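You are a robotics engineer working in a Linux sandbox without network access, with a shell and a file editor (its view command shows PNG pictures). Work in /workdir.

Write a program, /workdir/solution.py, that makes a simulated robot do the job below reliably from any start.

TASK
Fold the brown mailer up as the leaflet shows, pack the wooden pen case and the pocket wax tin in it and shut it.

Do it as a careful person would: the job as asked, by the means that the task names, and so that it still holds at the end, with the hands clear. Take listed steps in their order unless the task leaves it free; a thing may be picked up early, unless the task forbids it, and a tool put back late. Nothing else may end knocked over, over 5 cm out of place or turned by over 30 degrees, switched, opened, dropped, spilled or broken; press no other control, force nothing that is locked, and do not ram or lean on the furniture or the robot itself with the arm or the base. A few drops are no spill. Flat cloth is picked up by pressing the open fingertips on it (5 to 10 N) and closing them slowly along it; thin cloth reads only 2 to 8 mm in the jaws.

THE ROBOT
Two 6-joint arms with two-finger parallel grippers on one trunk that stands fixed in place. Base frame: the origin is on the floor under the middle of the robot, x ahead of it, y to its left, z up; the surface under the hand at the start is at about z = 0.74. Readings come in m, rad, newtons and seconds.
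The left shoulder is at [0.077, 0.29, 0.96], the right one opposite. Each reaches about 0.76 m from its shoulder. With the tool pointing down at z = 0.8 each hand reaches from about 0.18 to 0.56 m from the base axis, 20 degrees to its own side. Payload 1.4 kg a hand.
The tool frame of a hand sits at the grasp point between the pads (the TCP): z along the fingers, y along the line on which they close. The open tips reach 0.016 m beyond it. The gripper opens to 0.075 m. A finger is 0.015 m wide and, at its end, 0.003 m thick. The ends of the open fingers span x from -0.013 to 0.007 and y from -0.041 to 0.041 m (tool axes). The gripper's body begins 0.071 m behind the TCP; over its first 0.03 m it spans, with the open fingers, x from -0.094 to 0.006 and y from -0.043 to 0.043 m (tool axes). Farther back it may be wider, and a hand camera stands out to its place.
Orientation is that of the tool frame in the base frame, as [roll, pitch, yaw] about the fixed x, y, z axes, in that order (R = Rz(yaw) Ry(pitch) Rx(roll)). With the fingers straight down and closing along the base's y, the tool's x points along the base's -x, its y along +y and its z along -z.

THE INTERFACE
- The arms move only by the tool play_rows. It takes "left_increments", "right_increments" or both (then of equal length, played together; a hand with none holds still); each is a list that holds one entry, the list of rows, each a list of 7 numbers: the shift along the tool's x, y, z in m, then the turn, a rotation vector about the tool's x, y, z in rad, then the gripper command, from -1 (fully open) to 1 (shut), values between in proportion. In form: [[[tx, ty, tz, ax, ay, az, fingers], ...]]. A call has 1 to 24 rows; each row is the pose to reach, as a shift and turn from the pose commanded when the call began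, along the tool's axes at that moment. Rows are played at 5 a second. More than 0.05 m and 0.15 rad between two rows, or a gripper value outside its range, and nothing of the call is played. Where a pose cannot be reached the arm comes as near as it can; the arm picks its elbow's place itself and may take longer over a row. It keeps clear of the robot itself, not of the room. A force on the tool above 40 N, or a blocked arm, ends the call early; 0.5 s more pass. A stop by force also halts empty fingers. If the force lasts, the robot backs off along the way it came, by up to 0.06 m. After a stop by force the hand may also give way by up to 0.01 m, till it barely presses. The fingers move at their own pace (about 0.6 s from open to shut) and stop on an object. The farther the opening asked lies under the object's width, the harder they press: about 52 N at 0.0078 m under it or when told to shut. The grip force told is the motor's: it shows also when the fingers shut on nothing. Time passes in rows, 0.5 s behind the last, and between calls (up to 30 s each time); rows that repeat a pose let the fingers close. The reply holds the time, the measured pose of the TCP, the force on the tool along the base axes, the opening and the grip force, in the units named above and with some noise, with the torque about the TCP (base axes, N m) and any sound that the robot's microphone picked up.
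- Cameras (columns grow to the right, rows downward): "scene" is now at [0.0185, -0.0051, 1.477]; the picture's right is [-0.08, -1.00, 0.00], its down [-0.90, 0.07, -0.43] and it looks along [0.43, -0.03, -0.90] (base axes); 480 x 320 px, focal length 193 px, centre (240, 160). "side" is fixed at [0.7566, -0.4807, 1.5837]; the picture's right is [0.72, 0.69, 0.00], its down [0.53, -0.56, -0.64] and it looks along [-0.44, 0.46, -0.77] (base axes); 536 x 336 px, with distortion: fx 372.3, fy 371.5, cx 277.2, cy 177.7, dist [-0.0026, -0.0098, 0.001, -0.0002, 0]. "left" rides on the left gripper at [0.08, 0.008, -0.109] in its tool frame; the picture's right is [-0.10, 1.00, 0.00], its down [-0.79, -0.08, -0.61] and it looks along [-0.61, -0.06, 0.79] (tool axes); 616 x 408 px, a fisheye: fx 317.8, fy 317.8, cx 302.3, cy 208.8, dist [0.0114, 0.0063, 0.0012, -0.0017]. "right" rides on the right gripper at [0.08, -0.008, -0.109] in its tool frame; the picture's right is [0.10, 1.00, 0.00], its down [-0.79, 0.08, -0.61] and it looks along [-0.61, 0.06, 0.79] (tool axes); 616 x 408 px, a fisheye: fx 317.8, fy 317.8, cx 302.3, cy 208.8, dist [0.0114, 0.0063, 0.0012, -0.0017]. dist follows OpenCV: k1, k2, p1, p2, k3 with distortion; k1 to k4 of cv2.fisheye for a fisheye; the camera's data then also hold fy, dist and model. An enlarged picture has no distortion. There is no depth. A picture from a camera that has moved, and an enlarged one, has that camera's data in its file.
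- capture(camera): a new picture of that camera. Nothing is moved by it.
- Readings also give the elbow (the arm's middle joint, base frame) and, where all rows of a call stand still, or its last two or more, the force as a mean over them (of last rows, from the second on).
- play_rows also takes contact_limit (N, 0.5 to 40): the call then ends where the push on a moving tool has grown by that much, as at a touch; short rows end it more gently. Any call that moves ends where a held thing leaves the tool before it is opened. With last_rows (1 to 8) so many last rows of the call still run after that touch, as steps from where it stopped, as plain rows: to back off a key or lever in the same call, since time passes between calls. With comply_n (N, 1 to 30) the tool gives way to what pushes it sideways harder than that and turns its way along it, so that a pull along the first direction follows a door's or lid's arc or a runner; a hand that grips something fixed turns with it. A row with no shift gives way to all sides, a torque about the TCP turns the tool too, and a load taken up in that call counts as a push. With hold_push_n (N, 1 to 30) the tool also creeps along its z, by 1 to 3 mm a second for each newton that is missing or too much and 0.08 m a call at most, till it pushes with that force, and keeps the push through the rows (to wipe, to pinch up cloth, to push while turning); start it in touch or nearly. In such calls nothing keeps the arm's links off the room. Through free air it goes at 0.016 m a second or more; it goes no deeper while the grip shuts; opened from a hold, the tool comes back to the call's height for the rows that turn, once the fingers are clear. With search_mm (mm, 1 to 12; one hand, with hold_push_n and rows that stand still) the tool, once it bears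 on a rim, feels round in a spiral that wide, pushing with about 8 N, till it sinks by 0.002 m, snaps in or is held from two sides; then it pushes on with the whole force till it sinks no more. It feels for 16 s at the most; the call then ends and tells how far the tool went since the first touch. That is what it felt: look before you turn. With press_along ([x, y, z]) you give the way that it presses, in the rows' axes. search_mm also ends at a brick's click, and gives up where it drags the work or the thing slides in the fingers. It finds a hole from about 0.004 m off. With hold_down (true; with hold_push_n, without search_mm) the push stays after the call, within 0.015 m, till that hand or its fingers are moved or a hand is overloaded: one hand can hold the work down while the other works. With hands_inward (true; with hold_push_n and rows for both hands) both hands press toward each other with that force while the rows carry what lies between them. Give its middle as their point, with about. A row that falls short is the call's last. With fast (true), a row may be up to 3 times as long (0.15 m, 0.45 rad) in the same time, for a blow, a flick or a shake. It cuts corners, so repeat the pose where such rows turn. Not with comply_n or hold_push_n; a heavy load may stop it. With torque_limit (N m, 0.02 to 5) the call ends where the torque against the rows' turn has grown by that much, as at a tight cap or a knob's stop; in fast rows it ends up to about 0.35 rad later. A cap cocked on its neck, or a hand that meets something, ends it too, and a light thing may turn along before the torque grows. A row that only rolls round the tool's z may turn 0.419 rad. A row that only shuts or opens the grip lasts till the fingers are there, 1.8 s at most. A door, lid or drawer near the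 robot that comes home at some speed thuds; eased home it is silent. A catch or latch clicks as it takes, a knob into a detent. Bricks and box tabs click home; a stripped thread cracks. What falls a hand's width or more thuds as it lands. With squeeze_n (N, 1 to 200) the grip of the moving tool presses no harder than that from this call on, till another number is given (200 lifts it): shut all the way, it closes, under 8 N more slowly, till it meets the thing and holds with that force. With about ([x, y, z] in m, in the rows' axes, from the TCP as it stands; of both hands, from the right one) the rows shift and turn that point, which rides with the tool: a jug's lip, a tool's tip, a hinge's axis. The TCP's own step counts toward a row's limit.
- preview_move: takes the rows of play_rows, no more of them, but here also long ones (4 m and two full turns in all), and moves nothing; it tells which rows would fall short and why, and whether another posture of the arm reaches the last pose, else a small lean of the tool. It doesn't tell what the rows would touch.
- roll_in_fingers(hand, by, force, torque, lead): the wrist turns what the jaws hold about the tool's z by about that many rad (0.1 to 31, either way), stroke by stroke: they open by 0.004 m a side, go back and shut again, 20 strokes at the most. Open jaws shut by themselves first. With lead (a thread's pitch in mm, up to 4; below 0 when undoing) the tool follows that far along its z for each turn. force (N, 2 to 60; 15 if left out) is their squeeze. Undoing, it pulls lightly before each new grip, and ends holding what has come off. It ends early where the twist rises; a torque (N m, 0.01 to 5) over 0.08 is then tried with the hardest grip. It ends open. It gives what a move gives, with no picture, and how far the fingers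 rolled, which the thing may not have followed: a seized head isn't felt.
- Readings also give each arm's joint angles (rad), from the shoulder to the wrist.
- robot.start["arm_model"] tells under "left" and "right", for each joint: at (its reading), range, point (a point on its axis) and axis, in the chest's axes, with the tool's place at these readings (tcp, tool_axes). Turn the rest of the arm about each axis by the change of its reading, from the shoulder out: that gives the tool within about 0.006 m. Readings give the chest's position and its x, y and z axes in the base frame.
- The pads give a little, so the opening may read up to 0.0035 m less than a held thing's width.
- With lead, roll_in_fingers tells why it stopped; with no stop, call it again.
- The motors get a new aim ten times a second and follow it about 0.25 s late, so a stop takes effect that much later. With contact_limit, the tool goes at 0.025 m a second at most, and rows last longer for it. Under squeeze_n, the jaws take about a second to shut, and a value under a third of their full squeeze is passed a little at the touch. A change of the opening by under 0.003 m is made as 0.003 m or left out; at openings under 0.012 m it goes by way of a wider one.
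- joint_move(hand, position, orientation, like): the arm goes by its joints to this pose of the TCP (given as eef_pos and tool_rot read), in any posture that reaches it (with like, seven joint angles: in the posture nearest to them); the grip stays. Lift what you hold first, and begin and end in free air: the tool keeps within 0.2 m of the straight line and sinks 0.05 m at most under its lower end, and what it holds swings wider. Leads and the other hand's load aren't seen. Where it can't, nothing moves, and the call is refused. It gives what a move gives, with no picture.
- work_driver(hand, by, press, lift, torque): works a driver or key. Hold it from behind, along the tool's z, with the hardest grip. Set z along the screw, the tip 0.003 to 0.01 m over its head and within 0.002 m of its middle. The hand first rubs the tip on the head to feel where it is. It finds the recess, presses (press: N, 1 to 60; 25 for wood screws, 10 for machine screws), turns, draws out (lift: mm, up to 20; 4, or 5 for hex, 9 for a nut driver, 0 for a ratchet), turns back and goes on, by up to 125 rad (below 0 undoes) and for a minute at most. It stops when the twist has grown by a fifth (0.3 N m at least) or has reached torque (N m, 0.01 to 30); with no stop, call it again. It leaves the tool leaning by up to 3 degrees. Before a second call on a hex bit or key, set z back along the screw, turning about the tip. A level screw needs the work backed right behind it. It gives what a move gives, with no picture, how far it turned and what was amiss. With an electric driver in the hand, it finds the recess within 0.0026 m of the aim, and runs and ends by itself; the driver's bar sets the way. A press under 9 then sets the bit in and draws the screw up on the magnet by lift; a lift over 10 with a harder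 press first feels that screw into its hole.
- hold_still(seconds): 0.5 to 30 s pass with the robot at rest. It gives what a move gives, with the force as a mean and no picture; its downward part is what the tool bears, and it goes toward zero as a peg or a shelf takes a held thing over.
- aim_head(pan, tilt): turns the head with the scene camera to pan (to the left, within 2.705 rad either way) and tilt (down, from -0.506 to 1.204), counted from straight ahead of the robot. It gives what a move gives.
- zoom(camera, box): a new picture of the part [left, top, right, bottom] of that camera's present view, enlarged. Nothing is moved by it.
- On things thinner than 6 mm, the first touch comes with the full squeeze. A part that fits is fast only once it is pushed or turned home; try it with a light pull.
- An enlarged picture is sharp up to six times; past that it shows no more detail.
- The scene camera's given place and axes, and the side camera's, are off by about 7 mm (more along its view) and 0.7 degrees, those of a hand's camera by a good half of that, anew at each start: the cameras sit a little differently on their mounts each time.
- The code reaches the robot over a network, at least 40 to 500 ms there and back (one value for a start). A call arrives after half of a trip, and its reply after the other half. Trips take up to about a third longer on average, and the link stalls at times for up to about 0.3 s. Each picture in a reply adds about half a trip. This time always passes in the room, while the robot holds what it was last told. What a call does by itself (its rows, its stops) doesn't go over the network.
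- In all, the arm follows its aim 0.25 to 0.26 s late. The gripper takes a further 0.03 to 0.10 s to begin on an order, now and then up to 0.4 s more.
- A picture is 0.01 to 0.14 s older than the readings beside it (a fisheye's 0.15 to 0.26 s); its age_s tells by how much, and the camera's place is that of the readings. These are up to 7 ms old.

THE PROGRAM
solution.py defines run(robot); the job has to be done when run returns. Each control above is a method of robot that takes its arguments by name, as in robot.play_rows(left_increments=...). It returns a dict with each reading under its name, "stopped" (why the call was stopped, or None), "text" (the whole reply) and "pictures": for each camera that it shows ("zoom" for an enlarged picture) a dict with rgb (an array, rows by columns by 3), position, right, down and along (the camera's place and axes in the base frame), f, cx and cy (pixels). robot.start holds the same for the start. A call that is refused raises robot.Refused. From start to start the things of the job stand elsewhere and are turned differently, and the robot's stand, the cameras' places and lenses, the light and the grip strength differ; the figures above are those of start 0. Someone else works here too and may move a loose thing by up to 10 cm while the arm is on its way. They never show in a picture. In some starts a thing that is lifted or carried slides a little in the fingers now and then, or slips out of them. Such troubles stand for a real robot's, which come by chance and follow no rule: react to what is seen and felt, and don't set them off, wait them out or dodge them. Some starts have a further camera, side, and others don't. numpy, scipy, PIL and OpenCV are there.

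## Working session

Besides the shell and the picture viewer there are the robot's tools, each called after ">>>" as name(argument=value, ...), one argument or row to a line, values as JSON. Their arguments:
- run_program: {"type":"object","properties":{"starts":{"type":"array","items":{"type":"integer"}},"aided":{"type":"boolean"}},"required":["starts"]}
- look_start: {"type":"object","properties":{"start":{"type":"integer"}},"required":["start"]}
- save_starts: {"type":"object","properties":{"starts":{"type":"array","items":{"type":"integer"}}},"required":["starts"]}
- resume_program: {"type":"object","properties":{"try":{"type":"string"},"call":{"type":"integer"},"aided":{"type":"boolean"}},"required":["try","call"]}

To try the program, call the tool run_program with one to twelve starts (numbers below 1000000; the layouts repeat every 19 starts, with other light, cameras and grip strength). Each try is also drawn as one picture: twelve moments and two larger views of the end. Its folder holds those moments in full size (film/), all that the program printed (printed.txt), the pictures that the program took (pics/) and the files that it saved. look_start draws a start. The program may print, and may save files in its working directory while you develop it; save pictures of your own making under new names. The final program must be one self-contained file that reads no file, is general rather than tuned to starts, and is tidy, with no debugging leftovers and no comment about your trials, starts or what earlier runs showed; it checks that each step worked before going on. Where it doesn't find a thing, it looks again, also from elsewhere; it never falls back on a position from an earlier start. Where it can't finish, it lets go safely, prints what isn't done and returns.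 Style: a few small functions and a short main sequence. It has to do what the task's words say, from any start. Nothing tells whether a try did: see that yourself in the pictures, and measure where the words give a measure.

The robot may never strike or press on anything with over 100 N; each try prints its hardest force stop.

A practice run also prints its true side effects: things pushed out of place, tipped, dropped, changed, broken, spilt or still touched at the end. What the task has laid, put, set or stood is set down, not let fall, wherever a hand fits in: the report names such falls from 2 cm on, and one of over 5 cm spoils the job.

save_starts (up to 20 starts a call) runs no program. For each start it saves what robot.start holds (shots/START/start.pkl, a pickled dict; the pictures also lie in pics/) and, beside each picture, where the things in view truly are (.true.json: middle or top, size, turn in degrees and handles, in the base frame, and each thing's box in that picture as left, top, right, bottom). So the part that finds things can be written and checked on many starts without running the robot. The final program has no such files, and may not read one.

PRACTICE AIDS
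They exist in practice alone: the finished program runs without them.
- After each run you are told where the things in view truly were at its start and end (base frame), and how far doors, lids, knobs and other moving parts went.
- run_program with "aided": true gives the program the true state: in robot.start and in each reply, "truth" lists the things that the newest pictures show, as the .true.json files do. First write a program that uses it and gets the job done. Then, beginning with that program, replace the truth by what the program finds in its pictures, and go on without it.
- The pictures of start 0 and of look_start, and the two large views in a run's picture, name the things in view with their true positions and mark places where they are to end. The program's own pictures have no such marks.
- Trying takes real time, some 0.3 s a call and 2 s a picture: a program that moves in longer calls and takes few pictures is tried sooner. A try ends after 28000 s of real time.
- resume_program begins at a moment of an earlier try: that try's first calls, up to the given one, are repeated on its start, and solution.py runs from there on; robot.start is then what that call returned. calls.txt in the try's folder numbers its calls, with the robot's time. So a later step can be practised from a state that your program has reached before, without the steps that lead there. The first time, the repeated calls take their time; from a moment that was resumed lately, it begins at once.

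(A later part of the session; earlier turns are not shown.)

>>> run_program(
  starts=[7,12,15],
  aided=true,
)

```text
start 7: the program ran to its end; ended at 53 s after 35 calls; force stops 0; side effects: none; picture: runs/009_start7/film.png
truly, at the start (base frame, m): brown mailer middle [0.389, 0.054, 0.741], turned -110.0 degrees; wooden pen case middle [0.513, -0.333, 0.749], turned 112.0 degrees; brown mailer inside top [0.393, 0.053, 0.743], turned -110.0 degrees; pocket wax tin middle [0.412, 0.376, 0.749], turned 33.0 degrees; brown mailer left front ear middle [0.349, 0.199, 0.741], turned to -0.0 degrees (shut 90.0, open 0.0); brown mailer front wall middle [0.307, 0.083, 0.741], turned to 0.0 degrees (shut 90.0, open 0.0); brown mailer left outer wall middle [0.433, 0.178, 0.741], turned to -0.0 degrees (shut 90.0, open 0.0); brown mailer left wall top middle [0.444, 0.21, 0.741], turned to 0.0 degrees (shut 90.0, open 0.0); brown mailer left inner wall middle [0.456, 0.241, 0.741], turned to 0.0 degrees (shut 90.0, open 0.0); brown mailer right front ear middle [0.267, -0.033, 0.741], turned to -0.0 degrees (shut 90.0, open 0.0); brown mailer left back ear middle [0.512, 0.141, 0.741], turned to 0.0 degrees (shut 90.0, open 0.0); brown mailer back wall middle [0.472, 0.025, 0.741], turned to -0.0 degrees (shut 90.0, open 0.0); brown mailer right outer wall middle [0.345, -0.07, 0.741], turned to -0.0 degrees (shut 90.0, open 0.0); brown mailer right wall top middle [0.334, -0.102, 0.741], turned to 0.0 degrees (shut 90.0, open 0.0); brown mailer right back ear middle [0.43, -0.091, 0.741], turned to 0.0 degrees (shut 90.0, open 0.0); brown mailer right inner wall middle [0.323, -0.133, 0.741], turned to 0.0 degrees (shut 90.0, open 0.0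)
truly, at the end (base frame, m): brown mailer middle [0.389, 0.054, 0.741], turned -110.0 degrees; wooden pen case middle [0.513, -0.333, 0.749], turned 112.0 degrees; brown mailer inside top [0.393, 0.053, 0.743], turned -110.0 degrees; pocket wax tin middle [0.412, 0.376, 0.749], turned 33.0 degrees; brown mailer left front ear middle [0.349, 0.199, 0.741], turned to -0.0 degrees (shut 90.0, open 0.0); brown mailer left inner wall middle [0.456, 0.241, 0.741], turned to 0.0 degrees (shut 90.0, open 0.0); brown mailer right inner wall middle [0.323, -0.133, 0.741], turned to 0.0 degrees (shut 90.0, open 0.0); brown mailer left wall top middle [0.444, 0.21, 0.741], turned to 0.0 degrees (shut 90.0, open 0.0); brown mailer left outer wall middle [0.433, 0.178, 0.741], turned to -0.0 degrees (shut 90.0, open 0.0); brown mailer right wall top middle [0.334, -0.102, 0.741], turned to 0.0 degrees (shut 90.0, open 0.0); brown mailer front wall middle [0.307, 0.083, 0.741], turned to 0.0 degrees (shut 90.0, open 0.0); brown mailer right outer wall middle [0.345, -0.07, 0.741], turned to -0.0 degrees (shut 90.0, open 0.0); brown mailer right back ear middle [0.43, -0.091, 0.741], turned to 0.0 degrees (shut 90.0, open 0.0); brown mailer left back ear middle [0.512, 0.141, 0.741], turned to 0.0 degrees (shut 90.0, open 0.0); brown mailer right front ear middle [0.267, -0.033, 0.741], turned to -0.0 degrees (shut 90.0, open 0.0)
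truly, parts that move: brown mailer left front ear turns from 90 (shut) to 0 (open) degrees: -0 at the start, -0 to -0 on the way, -0 at the end; brown mailer front wall turns from 90 (shut) to 0 (open) degrees: 0 at the start, 0 to 0 on the way, 0 at the end; brown mailer left outer wall turns from 90 (shut) to 0 (open) degrees: -0 at the start, -0 to -0 on the way, -0 at the end; brown mailer left wall top turns from 90 (shut) to 0 (open) degrees: 0 at the start, 0 to 0 on the way, 0 at the end; brown mailer left inner wall turns from 90 (shut) to 0 (open) degrees: 0 at the start, 0 to 0 on the way, 0 at the end; brown mailer right front ear turns from 90 (shut) to 0 (open) degrees: -0 at the start, -0 to -0 on the way, -0 at the end; brown mailer left back ear turns from 90 (shut) to 0 (open) degrees: 0 at the start, 0 to 0 on the way, 0 at the end; brown mailer back wall turns from 90 (shut) to 0 (open) degrees: -0 at the start, -0 to -0 on the way, -0 at the end

start 12: the program ran to its end; ended at 54 s after 35 calls; force stops 0; side effects: none; picture: runs/009_start12/film.png
truly, at the start (base frame, m): brown mailer middle [0.409, -0.02, 0.741], turned -69.0 degrees; wooden pen case middle [0.356, -0.307, 0.749], turned -23.0 degrees; brown mailer inside top [0.413, -0.019, 0.743], turned -69.0 degrees; pocket wax tin middle [0.475, 0.335, 0.749], turned 130.0 degrees; brown mailer right front ear middle [0.371, -0.166, 0.741], turned to -0.0 degrees (shut 90.0, open 0.0); brown mailer right outer wall middle [0.455, -0.143, 0.741], turned to -0.0 degrees (shut 90.0, open 0.0); brown mailer right wall top middle [0.467, -0.175, 0.741], turned to 0.0 degrees (shut 90.0, open 0.0); brown mailer front wall middle [0.327, -0.051, 0.741],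 turned to 0.0 degrees (shut 90.0, open 0.0); brown mailer right inner wall middle [0.479, -0.206, 0.741], turned to 0.0 degrees (shut 90.0, open 0.0); brown mailer left wall top middle [0.351, 0.135, 0.741], turned to 0.0 degrees (shut 90.0, open 0.0); brown mailer left outer wall middle [0.362, 0.103, 0.741], turned to -0.0 degrees (shut 90.0, open 0.0); brown mailer left front ear middle [0.284, 0.064, 0.741], turned to -0.0 degrees (shut 90.0, open 0.0); brown mailer left inner wall middle [0.339, 0.166, 0.741], turned to 0.0 degrees (shut 90.0, open 0.0); brown mailer left back ear middle [0.447, 0.126, 0.741], turned to 0.0 degrees (shut 90.0, open 0.0); brown mailer right back ear middle [0.533, -0.104, 0.741], turned to 0.0 degrees (shut 90.0, open 0.0); brown mailer back wall middle [0.491, 0.011, 0.741], turned to -0.0 degrees (shut 90.0, open 0.0)
truly, at the end (base frame, m): brown mailer middle [0.409, -0.02, 0.741], turned -69.0 degrees; wooden pen case middle [0.356, -0.307, 0.749], turned -23.0 degrees; brown mailer inside top [0.413, -0.019, 0.743], turned -69.0 degrees; pocket wax tin middle [0.475, 0.335, 0.749], turned 130.0 degrees; brown mailer left inner wall middle [0.339, 0.166, 0.741], turned to 0.0 degrees (shut 90.0, open 0.0); brown mailer right front ear middle [0.371, -0.166, 0.741], turned to -0.0 degrees (shut 90.0, open 0.0); brown mailer right inner wall middle [0.479, -0.206, 0.741], turned to 0.0 degrees (shut 90.0, open 0.0); brown mailer left wall top middle [0.351, 0.135, 0.741], turned to 0.0 degrees (shut 90.0, open 0.0); brown mailer right wall top middle [0.467, -0.175, 0.741], turned to 0.0 degrees (shut 90.0, open 0.0); brown mailer right outer wall middle [0.455, -0.143, 0.741], turned to -0.0 degrees (shut 90.0, open 0.0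); brown mailer left outer wall middle [0.362, 0.103, 0.741], turned to -0.0 degrees (shut 90.0, open 0.0); brown mailer left back ear middle [0.447, 0.126, 0.741], turned to 0.0 degrees (shut 90.0, open 0.0); brown mailer left front ear middle [0.284, 0.064, 0.741], turned to -0.0 degrees (shut 90.0, open 0.0); brown mailer front wall middle [0.327, -0.051, 0.741], turned to 0.0 degrees (shut 90.0, open 0.0); brown mailer left lid wing middle [0.533, 0.147, 0.741], turned to 0.0 degrees (shut 90.0, open 0.0)
truly, parts that move: brown mailer right front ear turns from 90 (shut) to 0 (open) degrees: -0 at the start, -0 to -0 on the way, -0 at the end; brown mailer right outer wall turns from 90 (shut) to 0 (open) degrees: -0 at the start, -0 to -0 on the way, -0 at the end; brown mailer right wall top turns from 90 (shut) to 0 (open) degrees: 0 at the start, 0 to 0 on the way, 0 at the end; brown mailer front wall turns from 90 (shut) to 0 (open) degrees: 0 at the start, 0 to 0 on the way, 0 at the end; brown mailer right inner wall turns from 90 (shut) to 0 (open) degrees: 0 at the start, 0 to 0 on the way, 0 at the end; brown mailer left wall top turns from 90 (shut) to 0 (open) degrees: 0 at the start, 0 to 0 on the way, 0 at the end; brown mailer left outer wall turns from 90 (shut) to 0 (open) degrees: -0 at the start, -0 to -0 on the way, -0 at the end; brown mailer left front ear turns from 90 (shut) to 0 (open) degrees: -0 at the start, -0 to -0 on the way, -0 at the end

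start 15: the program ran to its end; ended at 62 s after 37 calls; force stops 0; side effects: none; picture: runs/009_start15/film.png
truly, at the start (base frame, m): brown mailer middle [0.35, 0.056, 0.741], turned -104.0 degrees; wooden pen case middle [0.527, -0.205, 0.749], turned 79.0 degrees; brown mailer inside top [0.353, 0.055, 0.743], turned -104.0 degrees; pocket wax tin middle [0.469, 0.436, 0.749], turned -19.0 degrees; brown mailer right inner wall middle [0.303, -0.137, 0.741], turned to 0.0 degrees (shut 90.0, open 0.0); brown mailer right wall top middle [0.311, -0.105, 0.741], turned to 0.0 degrees (shut 90.0, open 0.0); brown mailer left inner wall middle [0.396, 0.249, 0.741], turned to 0.0 degrees (shut 90.0, open 0.0); brown mailer left front ear middle [0.294, 0.196, 0.741], turned to -0.0 degrees (shut 90.0, open 0.0); brown mailer right outer wall middle [0.319, -0.072, 0.741], turned to -0.0 degrees (shut 90.0, open 0.0); brown mailer left wall top middle [0.388, 0.217, 0.741], turned to 0.0 degrees (shut 90.0, open 0.0); brown mailer right back ear middle [0.405, -0.084, 0.741], turned to 0.0 degrees (shut 90.0, open 0.0); brown mailer left outer wall middle [0.38, 0.184, 0.741], turned to -0.0 degrees (shut 90.0, open 0.0); brown mailer right front ear middle [0.236, -0.043, 0.741], turned to -0.0 degrees (shut 90.0, open 0.0); brown mailer right lid wing middle [0.493, -0.094, 0.741], turned to 0.0 degrees (shut 90.0, open 0.0)
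truly, at the end (base frame, m): brown mailer middle [0.35, 0.056, 0.741], turned -104.0 degrees; wooden pen case middle [0.527, -0.205, 0.749], turned 79.0 degrees; brown mailer inside top [0.353, 0.055, 0.743], turned -104.0 degrees; pocket wax tin middle [0.469, 0.436, 0.749], turned -19.0 degrees; brown mailer left inner wall middle [0.396, 0.249, 0.741], turned to 0.0 degrees (shut 90.0, open 0.0); brown mailer left front ear middle [0.294, 0.196, 0.741], turned to -0.0 degrees (shut 90.0, open 0.0); brown mailer left wall top middle [0.388, 0.217, 0.741], turned to 0.0 degrees (shut 90.0, open 0.0); brown mailer left outer wall middle [0.38, 0.184, 0.741], turned to -0.0 degrees (shut 90.0, open 0.0); brown mailer right inner wall middle [0.303, -0.137, 0.741], turned to 0.0 degrees (shut 90.0, open 0.0); brown mailer right wall top middle [0.311, -0.105, 0.741], turned to 0.0 degrees (shut 90.0, open 0.0); brown mailer left back ear middle [0.463, 0.155, 0.741], turned to 0.0 degrees (shut 90.0, open 0.0); brown mailer front wall middle [0.264, 0.076, 0.741], turned to 0.0 degrees (shut 90.0, open 0.0); brown mailer right outer wall middle [0.319, -0.072, 0.741], turned to -0.0 degrees (shut 90.0, open 0.0); brown mailer right back ear middle [0.405, -0.084, 0.741], turned to 0.0 degrees (shut 90.0, open 0.0); brown mailer right front ear middle [0.236, -0.043, 0.741], turned to -0.0 degrees (shut 90.0, open 0.0)
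truly, parts that move: brown mailer right inner wall turns from 90 (shut) to 0 (open) degrees: 0 at the start, 0 to 0 on the way, 0 at the end; brown mailer right wall top turns from 90 (shut) to 0 (open) degrees: 0 at the start, 0 to 0 on the way, 0 at the end; brown mailer left inner wall turns from 90 (shut) to 0 (open) degrees: 0 at the start, 0 to 0 on the way, 0 at the end; brown mailer left front ear turns from 90 (shut) to 0 (open) degrees: -0 at the start, -0 to -0 on the way, -0 at the end; brown mailer right outer wall turns from 90 (shut) to 0 (open) degrees: -0 at the start, -0 to -0 on the way, -0 at the end; brown mailer left wall top turns from 90 (shut) to 0 (open) degrees: 0 at the start, 0 to 0 on the way, 0 at the end; brown mailer right back ear turns from 90 (shut) to 0 (open) degrees: 0 at the start, 0 to 0 on the way, 0 at the end; brown mailer left outer wall turns from 90 (shut) to 0 (open) degrees: -0 at the start, -0 to -0 on the way, -0 at the end
```

```bash
cd /workdir; for d in $(ls -d runs/* | tail -3); do echo $d; cut -c1-150 $d/out.txt; done
```

```text
runs/009_start12
0.8458597660064697
left 234 [1.4 0.7 0.3 2.  3.2 1.2]
left 220 [0.4 0.4 0.2 1.5 1.1 1.1]
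left 178 [2.3 0.7 0.4 1.9 5.8 2.5]
left 217 [1.1 0.5 0.4 1.8 2.7 1. ]
left 176 [1.  0.4 0.3 1.3 2.7 1.4]
left 188 [0.7 0.6 0.3 2.4 2.  0.9]
left 183 [0.7 0.8 0.2 2.9 2.2 1.3]
right 255 [1.  0.5 0.4 1.6 2.4 1. ]
right 212 [0.4 0.5 0.3 1.5 1.3 1.1]
right 231 [0.5 0.4 0.6 1.3 1.4 0.9]
right 223 [1.  0.4 0.3 1.2 2.5 1. ]
right 268 [0.6 0.3 0.2 1.  1.5 0.8]
right 166 [0.9 0.8 0.7 2.5 2.9 1. ]
right 196 [0.6 0.8 0.4 3.1 2.1 0.7]
right 182 [0.8 0.7 0.3 2.1 2.3 1.2]
[414.4 -20.5] -69.52261261574746  @[0.409, -0.02, 0.741] -69.0 t0 1.520466058063291
[ 17.7 -16.6  19.1 -40.9  46.6   6.1] [-1.7  0.8  5.3] [  4.4 -11.8 -16. ]
[-11.5  -5.8   6.3 -19.9 -12.8  -3.2] [-0.9 -5.2  3.2] [  1.3 -19.7  -5.7]
STATE cal call 35
runs/009_start15
0.8274968266487122
left 242 [1.  0.6 0.3 1.7 2.2 1. ]
left 186 [0.4 0.5 0.2 2.1 1.3 1.1]
left 187 [0.8 0.4 0.8 1.3 2.1 1. ]
left 163 [1.4 0.9 0.4 2.7 3.7 1.2]
left 173 [0.5 0.3 0.3 1.2 1.4 0.9]
left 134 [0.8 0.7 0.5 2.7 2.5 0.9]
left 178 [0.8 1.  0.3 3.9 2.9 0.8]
left 177 [0.7 0.8 0.3 2.4 2.3 1.2]
right 207 [1.3 0.6 0.3 1.6 3.1 1.1]
right 220 [0.4 0.4 0.2 1.5 1.2 1. ]
right 198 [2.  0.6 0.5 1.8 5.  1.9]
right 227 [0.8 0.5 0.2 1.6 2.1 0.9]
right 179 [1.6 0.3 0.8 1.2 4.3 1.2]
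right 172 [0.8 0.5 0.4 2.2 2.1 1. ]
right 168 [1.  0.8 0.5 3.5 4.  1.2]
right 138 [0.6 0.6 0.3 1.8 1.7 1.5]
[346.2  66.1] -101.98976879590118  @[0.35, 0.056, 0.741] -104.0 t0 1.9790260954307946
[-27.4  -5.7  11.2  31.3  14.7 -29.4] [ 0.9 -1.4  1.8] [-3.3 19.2  7.9]
[ 16.7  -4.4   2.8 -24.9 -19.5  20.5] [-1.  -2.1  6.7] [ -4.4 -22.6  -4.2]
STATE cal call 37
runs/009_start7
0.8628110289573669
left 251 [1.  0.6 0.3 1.7 2.3 1.1]
left 169 [0.9 0.9 0.5 4.2 3.  2.2]
left 231 [0.7 0.4 0.4 1.2 1.9 1.1]
left 193 [1.4 0.7 0.4 2.2 3.5 1.4]
left 192 [0.6 0.3 0.3 1.2 1.5 0.9]
left 145 [0.8 0.7 0.6 2.2 2.7 1. ]
left 207 [0.7 0.9 0.3 3.2 2.3 0.7]
left 179 [0.9 0.9 0.3 2.6 2.7 1.3]
right 203 [1.3 0.7 0.3 1.9 3.1 1.2]
right 210 [0.4 0.5 0.2 1.7 1.2 1.1]
right 185 [2.1 0.7 0.3 2.1 5.4 1.8]
right 209 [0.9 0.5 0.3 1.5 2.5 0.9]
right 170 [1.5 0.3 0.8 1.1 4.1 1.3]
right 182 [0.8 0.6 0.3 2.4 2.1 1. ]
right 162 [1.1 0.8 0.6 3.6 4.3 1.5]
[387.2  50.4] -110.68573785193763  @[0.389, 0.054, 0.741] -110.0 t0 1.5005305463599858
[ 19.   -8.2   7.4 -12.9  17.8 -25.1] [ 4.1  2.1 -5.6] [-0.5 16.2  7.3]
[-36.4  -3.6  12.9  27.4 -26.4  85. ] [-0.4  1.6  3.3] [ 3.  -0.5  5.6]
STATE cal call 35
```

```bash
cd /workdir; ls; ls src runs; wc -l src/*.py
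```

```text
__pycache__
an1.py
an2.py
an3.py
an4.py
an5.py
an6.py
dev.py
last.sh
mk.sh
mont.py
my
pics
rect.py
runs
shots
solution.py
src
start0
t_find.py
runs:
002_start14
003_start15
004_start15
005_start15
006_start15
007_start15
008_start15
009_start12
009_start15
009_start7

src:
calib.py
cam.py
e1.py
e2.py
e3.py
flat.py
kin.py
rig0.py
rig1.py
   50 src/calib.py
   29 src/cam.py
   25 src/e1.py
   23 src/e2.py
   19 src/e3.py
  118 src/flat.py
   75 src/kin.py
   73 src/rig0.py
  156 src/rig1.py
  568 total
```

```bash
cd /workdir; cat src/kin.py src/cam.py src/rig1.py
```

```text
import numpy as np
from scipy.spatial.transform import Rotation as Ro

SIDE = {'left': 1.0, 'right': -1.0}
Q_LO = np.array([-2.583, -1.535, 0.035, -1.535, 0.035, -2.059])
Q_HI = np.array([3.019, 2.059, 3.054, 1.535, 3.106, 2.059])


def rot(axis, deg):
    axis = np.eye(3)['xyz'.index(axis)] if isinstance(axis, str) else np.asarray(axis, float)
    return Ro.from_rotvec(np.radians(deg) * axis / np.linalg.norm(axis)).as_matrix()


def pose(p=(0, 0, 0), R=np.eye(3)):
    T = np.eye(4)
    T[:3, :3], T[:3, 3] = R, p
    return T


def inv(T):
    return pose(-T[:3, :3].T @ T[:3, 3], T[:3, :3].T)


def apply(T, P):
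    return np.asarray(P, float) @ T[:3, :3].T + T[:3, 3]


def rotvec(R):
    return Ro.from_matrix(R).as_rotvec()


def joints(hand, T):
    """Joint angles (elbow up) for the tool pose T, or None beyond reach."""
    s = SIDE[hand]
    R = T[:3, :3]
    w = T[:3, 3] - R @ [0.044, 0, 0.1663] - [0.06, 0.3 * s, 0.96]
    az = np.arctan2(w[1], w[0])
    Rz = rot('z', -np.degrees(az))
    z = Rz @ R[:, 2]
    pitch, yaw = np.arctan2(-z[2], z[0]), np.arcsin(np.clip(z[1], -1, 1))
    if pitch < -np.pi / 2:
        pitch += 2 * np.pi
    r = np.hypot(w[0], w[1]) - 0.02 - 0.074 * np.cos(pitch)
    h = w[2] + 0.074 * np.sin(pitch)
    a, b, d = 0.264, np.hypot(0.245, 0.06), np.hypot(r, h)
    if not abs(a - b) < d < a + b:
        return None
    up = np.arctan2(h, r) + np.arccos((a * a + d * d - b * b) / (2 * a * d))
    fore = up - np.pi + np.arccos((a * a + b * b - d * d) / (2 * a * b)) - np.arctan2(0.06, 0.245)
    q2 = np.pi / 2 - up
    F = Rz.T @ rot('y', np.degrees(pitch)) @ rot('z', np.degrees(yaw))
    y = F.T @ R[:, 1]
    return np.array([-s * az, q2, np.pi / 2 - fore - q2, pitch + fore, np.pi / 2 + s * yaw,
                     -s * np.arctan2(y[2], y[1])])


def margin(hand, T):
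    """How far (rad) the pose stays from the joint limits and from the stretched elbow."""
    q = joints(hand, T)
    return -1.0 if q is None else min((q - Q_LO).min(), (Q_HI - q).min(), q[2] - 0.3)


def frames(hand, q):
    """Tool pose and the 6 x 6 Jacobian at these joint angles."""
    s = SIDE[hand]
    points = np.array([[0.06, 0, 0], [0.08, 0, 0], [0.08, 0, 0.264], [0.325, 0, 0.324], [0.399, 0, 0.324],
                       [0.4343, 0, 0.324]]) + [0, 0.3 * s, 0.96]
    axes = np.array([[0, 0, -s], [0, 1, 0], [0, 1, 0], [0, 1, 0], [0, 0, s], [-s, 0, 0]])
    T, lines = np.eye(4), []
    for p, a, turn in zip(points, axes, q - np.array([0, 0, np.pi / 2, 0, np.pi / 2, 0])):
        lines.append((apply(T, p), T[:3, :3] @ a))
        R = Ro.from_rotvec(a * turn).as_matrix()
        T = T @ pose(p - R @ p, R)
    T = T @ pose([0.5653, 0.3 * s, 1.24], rot('y', 90))
    return T, np.array([[*np.cross(a, T[:3, 3] - p), *a] for p, a in lines]).T
import cv2


class View:
    """One picture with its camera: T is the camera's pose (x right, y down, z along)."""

    def __init__(self, pic):
        self.rgb = np.asarray(pic['rgb'], np.float32)
        axes = Ro.from_matrix(np.array([pic['right'], pic['down'], pic['along']]).T).as_matrix()
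        self.T = pose(pic['position'], axes)
        self.f = np.array([pic['f'], pic.get('fy', pic['f'])])
        self.c = np.array([pic['cx'], pic['cy']]) - 0.5
        self.k = np.array(pic['dist']) if pic.get('model') == 'fisheye' else None

    def pixels(self, P, T=None):
        q = apply(inv(self.T if T is None else T), P)
        if self.k is None:
            return self.c + self.f * q[..., :2] / np.maximum(q[..., 2:], 1e-3)
        r = np.linalg.norm(q[..., :2], axis=-1, keepdims=True) + 1e-9
        a = np.arctan2(r, q[..., 2:])
        return self.c + self.f * q[..., :2] / r * a * np.polyval([*self.k[::-1], 1], a * a)

    def inside(self, uv, rim=2):
        h, w = self.rgb.shape[:2]
        return (uv[..., 0] > rim) & (uv[..., 0] < w - 1 - rim) & (uv[..., 1] > rim) & (uv[..., 1] < h - 1 - rim)

    def sample(self, uv):
        uv = uv.astype(np.float32)
        return cv2.remap(self.rgb, uv[..., 0], uv[..., 1], cv2.INTER_LINEAR, borderMode=cv2.BORDER_REPLICATE)
import pickle, time
DOWN = np.diag([-1.0, 1.0, -1.0])
DEAD = np.array([7, 22, 17, 18, 16, 22]) / 1000
SAG = np.array([0, 4, 3, 0, 0, 0]) / 1000
STIFF = np.array([80, 80, 80, 40, 10, 10.])
LOG = []
OUT = open('out.txt', 'w', buffering=1)
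np.set_printoptions(precision=1, suppress=True, linewidth=200)


def note(*a):
    print(*a, file=OUT)


def between(A, B, u):
    return pose(A[:3, 3] + u * (B[:3, 3] - A[:3, 3]),
                A[:3, :3] @ Ro.from_rotvec(u * rotvec(A[:3, :3].T @ B[:3, :3])).as_matrix())


def gap(A, B):
    return np.linalg.norm(B[:3, 3] - A[:3, 3]), np.linalg.norm(rotvec(A[:3, :3].T @ B[:3, :3]))


class Rig:
    def __init__(self, robot):
        self.robot, self.last = robot, robot.start
        self.off = {h: np.zeros(6) for h in SIDE}
        self.cmd = {h: self.read(h) for h in SIDE}
        self.aim = dict(self.cmd)
        self.lead = {h: np.zeros(6) for h in SIDE}
        self.trim = {h: np.zeros(6) for h in SIDE}
        self.width = {h: 0.075 for h in SIDE}
        self.n = 0
        self.force = {h: np.zeros(3) for h in SIDE}
        self.M = np.eye(4)

    def read(self, hand):
        return pose(self.last[hand + '_eef_pos'], Ro.from_euler('xyz', self.last[hand + '_tool_rot']).as_matrix())

    def true(self, h):
        return frames(h, joints(h, self.read(h)) + self.off[h])[0]

    def call(self, name, tag='', **kw):
        r = getattr(self.robot, name)(**kw)
        self.n += 1
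        if 'left_eef_pos' in r:
            self.last = r
        e = {k: v for k, v in r.items() if k != 'pictures'}
        e.update(n=self.n, name=name, tag=tag, cmd=dict(self.cmd), aim=dict(self.aim), lead=dict(self.lead))
        LOG.append(e)
        return r

    def save(self, name=None):
        pickle.dump(LOG, open('log.pkl', 'wb'))
        if name:
            pickle.dump({k: v for k, v in vars(self).items() if k not in ('robot', 'last')}, open(f'state_{name}.pkl', 'wb'))
            note('STATE', name, 'call', self.n)

    def load(self, path):
        vars(self).update(pickle.load(open(path, 'rb')))

    def wanted(self, h, T):
        q, F = joints(h, T), self.M[:3, :3] @ self.force[h]
        return q + frames(h, q)[1].T @ np.r_[F, np.cross(T[:3, 2] * .016, F)] / STIFF

    def commands(self, h, path):
        out, q0 = [], self.q0.get(h) if hasattr(self, 'q0') else None
        if q0 is None:
            q0 = self.wanted(h, self.aim[h])
        A = self.cmd[h]
        for T, w, *F in path:
            if F:
                self.force[h] = np.array(F[0], float)
            q = self.wanted(h, T)
            self.lead[h] = np.clip(self.lead[h] + (q - q0) / 0.002, -1, 1)
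            B = frames(h, q - self.off[h] + self.lead[h] * DEAD - SAG + self.trim[h])[0]
            d, a = gap(A, B)
            n = int(max(d / 0.049, a / 0.148)) + 1
            out.append([(between(A, B, (k + 1) / n), w) for k in range(n)])
            A, q0, self.aim[h] = B, q, T
        self.q0 = {**getattr(self, 'q0', {}), h: q0}
        return out

    def play(self, paths, tag='', **kw):
        n = max(map(len, paths.values()))
        groups = {h: self.commands(h, (p + [p[-1]] * n)[:n]) for h, p in paths.items()}
        rows = {h: [] for h in paths}
        for i in range(n):
            k = max(len(g[i]) for g in groups.values())
            for h in rows:
                rows[h] += (groups[h][i] + [groups[h][i][-1]] * k)[:k]
        return self.send(rows, tag, **kw)

    def send(self, rows, tag='', **kw):
        for i in range(0, max(map(len, rows.values())), 24):
            args = {}
            for h, path in rows.items():
                part, back = path[i:i + 24], inv(self.cmd[h])
                args[h + '_increments'] = [[[*map(float, (back @ T)[:3, 3]), *map(float, rotvec((back @ T)[:3, :3])),
                                             float(np.clip(1 - w / 0.0375, -1, 1))] for T, w in part]]
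                self.cmd[h], self.width[h] = part[-1]
            r = self.call('play_rows', tag, **args, **kw)
            if 'out of reach' in r['text']:
                note([l for l in r['text'].split('\n') if 'out of reach' in l]); self.save(); raise SystemExit
            if r['stopped']:
                note('stopped', r['stopped'])
                break
        return r

    def line(self, h, goals, step=0.03, width=None):
        A, out = self.aim[h], []
        w = self.width[h] if width is None else width
        for B in goals:
            d, a = gap(A, B)
            n = int(max(d / step, a / min(0.13, step * 8))) + 1
            out += [(between(A, B, (k + 1) / n), w) for k in range(n)]
            A = B
        return out

    def go(self, h, *goals, step=0.03, width=None, tag='', **kw):
        return self.play({h: self.line(h, goals, step, width=width)}, tag, **kw)

    def press(self, h, F, **kw):
        self.force[h] = np.array(F, float)
        return self.play({h: [(self.aim[h], self.width[h])] * 2}, **kw)

    def jump(self, h, T, tag=''):
        self.cmd[h] = T
        self.aim[h] = frames(h, joints(h, T) + self.off[h])[0]
        return self.call('joint_move', tag, hand=h, position=[*map(float, T[:3, 3])],
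                         orientation=[*map(float, Ro.from_matrix(T[:3, :3]).as_euler('xyz'))])

    def show(self, h, tag=''):
        T = self.true(h)
        tip = apply(inv(self.M) @ T, [0, 0, 0.016]) * 1000
        note(self.n, tag, h[0], 'tip', tip, 'err', (inv(self.M) @ (T - self.aim[h]))[:3, 3] * 1000, 'dq', (joints(h, self.read(h)) - joints(h, self.cmd[h])) * 1000,
             'F', self.last[h + '_wrist_force'], 'w', self.last[h + '_width'], self.angles())

    def angles(self, r=None):
        tr = (r or self.last).get('truth') or []
        short = lambda n: ''.join(w[0] for w in n.split()[2:]) if n.split()[-1] != 'lid' else 'lid'
        s = ' '.join('%s=%.0f' % (short(t['name']), t['now']) for t in tr if 'now' in t and abs(t['now']) > .5)
        return s + ''.join(' @%s %s t%s' % (t['centre'], t['yaw'], t['tilt']) for t in tr if t['name'] == 'brown mailer')

    def peek(self, p=(0, 0, 0), half=60):
        c = self.scene
        v = View(c); u = v.pixels(apply(self.M, np.array(p) / 1000))
        r = self.call('zoom', camera='scene', box=[int(u[0] - half), int(u[1] - half / 1.5), int(u[0] + half), int(u[1] + half / 1.5)])
        note(self.n, 'peek', self.angles(r))
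        return r

    def at(self, x, y, z, R, tip=(0, 0, 0.016)):
        """Tool pose with the tip at x,y,z (mm) in the mailer's frame; R in the mailer's frame."""
        return self.M @ pose(np.array([x, y, z]) / 1000, R) @ pose(-np.array(tip))
# tool down with its camera toward the front wall (-Y)
FRONT = rot('z', 90) @ DOWN
```

```bash
cd /workdir; cat src/flat.py src/calib.py src/e3.py
```

```text
from scipy.optimize import least_squares

TABLE = 0.74
# Right half of the flat blank's outline: X along the box, Y toward the lid, from the middle of its floor.
HALF = np.array([(0, -108.5), (5, -110), (9, -114), (10.5, -119), (98.5, -119), (98.5, -117.3), (126.5, -115.4),
                 (151.6, -101), (151.5, -64), (148.5, -60.5), (151, -59), (163, -59), (163, -55), (228.6, -52),
                 (228.6, 52), (163, 55), (163, 59), (151, 59), (148.5, 60.5), (151.5, 64), (151.5, 101), (126.5, 115.3),
                 (98.5, 117.3), (98.5, 120), (91, 120), (91, 122), (97, 123), (108, 128), (119.8, 138.2), (130.7, 153.2),
                 (142, 169.3), (142, 207), (91, 224.6), (91, 232), (85.3, 232), (85.3, 267), (83.8, 274.5), (79.5, 281),
                 (73, 285.5), (65.3, 287), (0, 287)]) / 1000
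OUTLINE = np.r_[HALF, HALF[-2:0:-1] * [-1, 1]]


def nudge(x):
    return pose(x[:3], Ro.from_rotvec(x[3:6]).as_matrix())


def planar(x, y, deg):
    return pose([x, y, TABLE], rot('z', deg))


def along_outline(poly, step=0.004):
    """Points along a closed polygon and its outward normals there."""
    P, N = [], []
    for a, b in zip(poly, np.roll(poly, -1, 0)):
        length = np.linalg.norm(b - a)
        for u in np.arange(0.003, length - 0.002, step) if length > 0.007 else []:
            P.append([*(a + u * (b - a) / length), 0.0028])
            N.append([(b - a)[1] / length, (a - b)[0] / length, 0])
    return np.array(P), np.array(N)


RIM, RIM_OUT = along_outline(OUTLINE)


def rim_edges(view, T, reach):
    """Where brown card meets grey table near each point of the outline, seen from the camera pose T."""
    uv = view.pixels(RIM, T)
    t = view.pixels(RIM + 0.001 * np.cross(RIM_OUT, [0, 0, 1]), T) - uv
    t /= np.linalg.norm(t, axis=1, keepdims=True) + 1e-9
    n = t[:, ::-1] * [1, -1]
    n *= np.sign(((view.pixels(RIM + 0.001 * RIM_OUT, T) - uv) * n).sum(1))[:, None]
    s = np.arange(-reach - 4, reach + 8.1, 0.5)
    c = sum(view.sample(uv[:, None] + s[None, :, None] * n[:, None] + k * t[:, None]) for k in (-1, 0, 1)) / 3
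    warm = c[..., 0] - c[..., 2]
    drop = (warm[:, 6:-18] - warm[:, 10:-14]) * (c[:, 24:, 2] > 1.15 * c[:, :-24, 2])
    k, i = np.clip(drop.argmax(1), 1, drop.shape[1] - 2), np.arange(len(uv))
    a, b, c = drop[i, k - 1], drop[i, k], drop[i, k + 1]
    shift = s[8:-16][k] + 0.5 * np.clip((a - c) / (2 * (a - 2 * b + c) - 1e-6), -1, 1)
    return uv + shift[:, None] * n, n, view.inside(uv, 4) & (b > 8)


def fit_rim(view, T, reaches, free=nudge, size=6):
    """Camera pose in the flat blank's frame, its information matrix and the number of edge points that agree."""
    for reach in reaches:
        e, n, ok = rim_edges(view, T, reach)
        if ok.sum() < 20:
            return T, np.eye(size), 0
        step = (lambda x: T @ free(x)) if size == 6 else (lambda x: free(x) @ T)
        r = least_squares(lambda x: ((view.pixels(RIM[ok], step(x)) - e[ok]) * n[ok]).sum(1), np.zeros(size),
                          loss='cauchy', f_scale=max(reach / 6, 0.5), x_scale=0.02, max_nfev=25)
        T = step(r.x)
    return T, r.jac.T @ r.jac, int((abs(r.fun) < 1).sum())


def slide(x):
    return pose([x[0], x[1], 0], rot('z', np.degrees(x[2])))


def top_view(view, z, cell, x=(0.05, 0.85), y=(-0.65, 0.65)):
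    """The picture laid on a level plane (rows along x, columns along y), the grid, and which cells it shows."""
    X, Y = np.meshgrid(np.arange(*x, cell), np.arange(*y, cell), indexing='ij')
    P = np.stack([X, Y, np.full(X.shape, z)], -1)
    uv, eye = view.pixels(P), view.T[:3, 3]
    clear = eye[0] + (X - eye[0]) * (eye[2] - 0.89) / (eye[2] - z) > 0.165
    return view.sample(uv), P, view.inside(uv) & (clear | (eye[2] < 1.3))


def table_tint(rgb, P, seen):
    """Log colour ratios (red to blue, green to blue) of the grey table."""
    c = np.log(rgb[seen & (abs(P[..., 0] - 0.42) < 0.2) & (abs(P[..., 1]) < 0.42)] + 4)
    c = c[c[:, 2] > np.percentile(c[:, 2], 45)]
    return np.median(c[:, :2] - c[:, 2:], 0)


def find_blank(view):
    """Pose of the flat blank in a head picture and how well its shape matches (0 to 1)."""
    cell = 0.005
    rgb, P, seen = top_view(view, TABLE + 0.003, cell)
    c = np.log(rgb + 4)
    brown = np.clip((c[..., 0] - c[..., 2] - table_tint(rgb, P, seen)[0] - 0.27) / 0.12, -1, 1) * seen
    brown = cv2.copyMakeBorder(brown.astype(np.float32), 64, 64, 64, 64, cv2.BORDER_CONSTANT)
    best = (-1,)
    for deg in range(0, 360, 3):
        shape = np.zeros((129, 129), np.uint8)
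        cv2.fillPoly(shape, [np.round((OUTLINE @ rot('z', deg)[:2, :2].T / cell + 64)[:, ::-1] * 8).astype(np.int32)], 1, shift=3)
        ring = cv2.dilate(shape, np.ones((11, 11), np.uint8)) - shape
        score = cv2.matchTemplate(brown, (shape / shape.sum() - ring / ring.sum()).astype(np.float32) / 2, cv2.TM_CCORR)
        i = np.unravel_index(score.argmax(), score.shape)
        best = max(best, (score[i], deg, i))
    M = planar(*P[best[2]][:2], best[1])
    T = fit_rim(view, inv(M) @ view.T, (8, 4, 3), slide, 3)[0]
    return view.T @ inv(T), float(best[0])


def tip_pixel(grey, guess):
    """The end of the dark finger that stands up into the picture near this pixel."""
    u0, v0 = np.round(guess).astype(int) - 24
    crop = cv2.resize(cv2.GaussianBlur(grey[v0:v0 + 60, u0:u0 + 48], (0, 0), 0.6), None, fx=4, fy=4, interpolation=cv2.INTER_CUBIC)
    labels = cv2.connectedComponents((crop < (np.percentile(crop[-40:], 10) + np.median(crop[:100])) / 2).astype(np.uint8))[1]
    ys, xs = np.nonzero(labels == np.bincount(labels[-20:].ravel(), minlength=2)[1:].argmax() + 1)
    if len(ys) < 50:
        return guess
    top = np.sort(ys)[12]
    return np.array([u0 + (xs[ys < top + 20].mean() + 0.5) / 4 - 0.5, v0 + (top + 0.5) / 4 - 0.5])


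TIPS = np.array([[0.0055, -0.0392, 0.0155], [0.0055, 0.0392, 0.0155]])
def survey_poses(hand, centre):
    s = SIDE[hand]
    x, y = np.clip(centre[0], 0.33, 0.40), s * np.clip(s * centre[1], -0.04, 0.12)
    table = [(0, 0.05, 0.90, 0, 0, 0), (0, 0.14, 0.84, -90, 0, 0), (0, 0.04, 0.83, -90, -40, 0), (0.03, 0.02, 0.83, -30, -15, -25),
             (-0.02, 0.08, 0.83, 0, -45, 0), (-0.01, 0.10, 0.84, 45, 0, 0), (-0.02, 0.12, 0.84, -45, 20, 0), (-0.03, 0.02, 0.83, -60, 0, 15)]
    return [pose([x + dx, y + s * dy, z], rot('y', pitch) @ rot('x', s * roll) @ rot('z', s * yaw) @ DOWN)
            for dx, dy, z, yaw, roll, pitch in table]


def survey(g, hand, M):
    """Pictures of the flat blank from several postures: what the joints read and where the camera truly was."""
    shots, tips, drift = [], [], np.eye(4)
    for T in survey_poses(hand, M[:3, 3]):
        if margin(hand, T) < 0.08:
            continue
        g.go(hand, T, step=0.04, tag='survey')
        view = View(g.call('capture', camera=hand, tag='cal')['pictures'][hand])
        tool = g.read(hand)
        C, info, count = fit_rim(view, inv(M) @ drift @ view.T, (40, 25, 12, 6, 3, 3))
        guess = view.pixels(apply(tool, TIPS))
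        tips.append([tip_pixel(view.rgb.mean(2), p) for p in guess])
        note(hand, count, np.round(np.sqrt(np.diag(np.linalg.inv(info))) * 1000, 2))
        if count > 70:
            drift = M @ C @ inv(view.T)
            shots.append((joints(hand, tool), g.lead[hand].copy(), C, info, count))
    view.rgb = None
    return dict(shots=shots, tips=np.median(tips, 0), view=view, mount=inv(tool) @ view.T)


def solve_hands(data, M):
    """Joint zero errors and camera mounts of both hands, and the blank's pose, that explain the survey."""
    def parts(x):
        return M @ slide(x[:3]), {h: x[3 + 12 * i:15 + 12 * i] for i, h in enumerate(SIDE)}

    def residuals(x):
        B, hands = parts(x)
        out = []
        for h, p in hands.items():
            d, mount = data[h], data[h]['mount'] @ nudge(p[6:])
            for q, lead, C, info, count in d['shots']:
                E = inv(B @ C) @ frames(h, q + p[:6])[0] @ mount
                spread = np.linalg.inv(info) + np.diag([0.0008] * 3 + [0.003] * 3) ** 2
                out += list(np.linalg.solve(np.linalg.cholesky(spread), np.r_[E[:3, 3], rotvec(E[:3, :3])]))
            out += list((d['view'].pixels(TIPS, mount) - d['tips']).ravel() / 0.5)
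            out += list(p / np.repeat([0.025, 0.003, 0.005], [6, 3, 3]))
        return np.array(out)

    r = least_squares(residuals, np.zeros(27), loss='soft_l1', f_scale=2, x_scale=0.01)
    B, hands = parts(r.x)
    return B, {h: p[:6] for h, p in hands.items()}, {h: nudge(p[6:]) for h, p in hands.items()}, r.fun
PARK = {h: pose([.27, .42 * s, .97], DOWN) for h, s in SIDE.items()}
def run(robot):
    g = Rig(robot)
    g.play({h: g.line(h, [PARK[h]], 0.04) for h in SIDE})
    g.call('aim_head', pan=0, tilt=1.1)
    g.scene = g.call('capture', camera='scene')['pictures']['scene']
    M, score = find_blank(View(g.scene)); note(score)
    data = {}
    for h in SIDE:
        data[h] = survey(g, h, M)
        g.go(h, PARK[h], step=.04)
    pickle.dump(({h: {k: (vars(v) if k == 'view' else v) for k, v in d.items()} for h, d in data.items()}, M), open('cal.pkl', 'wb'))
    g.M, g.off, g.mount, res = solve_hands(data, M)
    note(g.M[:2, 3] * 1000, np.degrees(np.arctan2(g.M[1, 0], g.M[0, 0])), g.angles(), res.std())
    for h in SIDE:
        note(g.off[h] * 1000, g.mount[h][:3, 3] * 1000, rotvec(g.mount[h][:3, :3]) * 1000)
        g.aim[h] = g.true(h)
    g.q0 = {}
    g.save('cal')
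```

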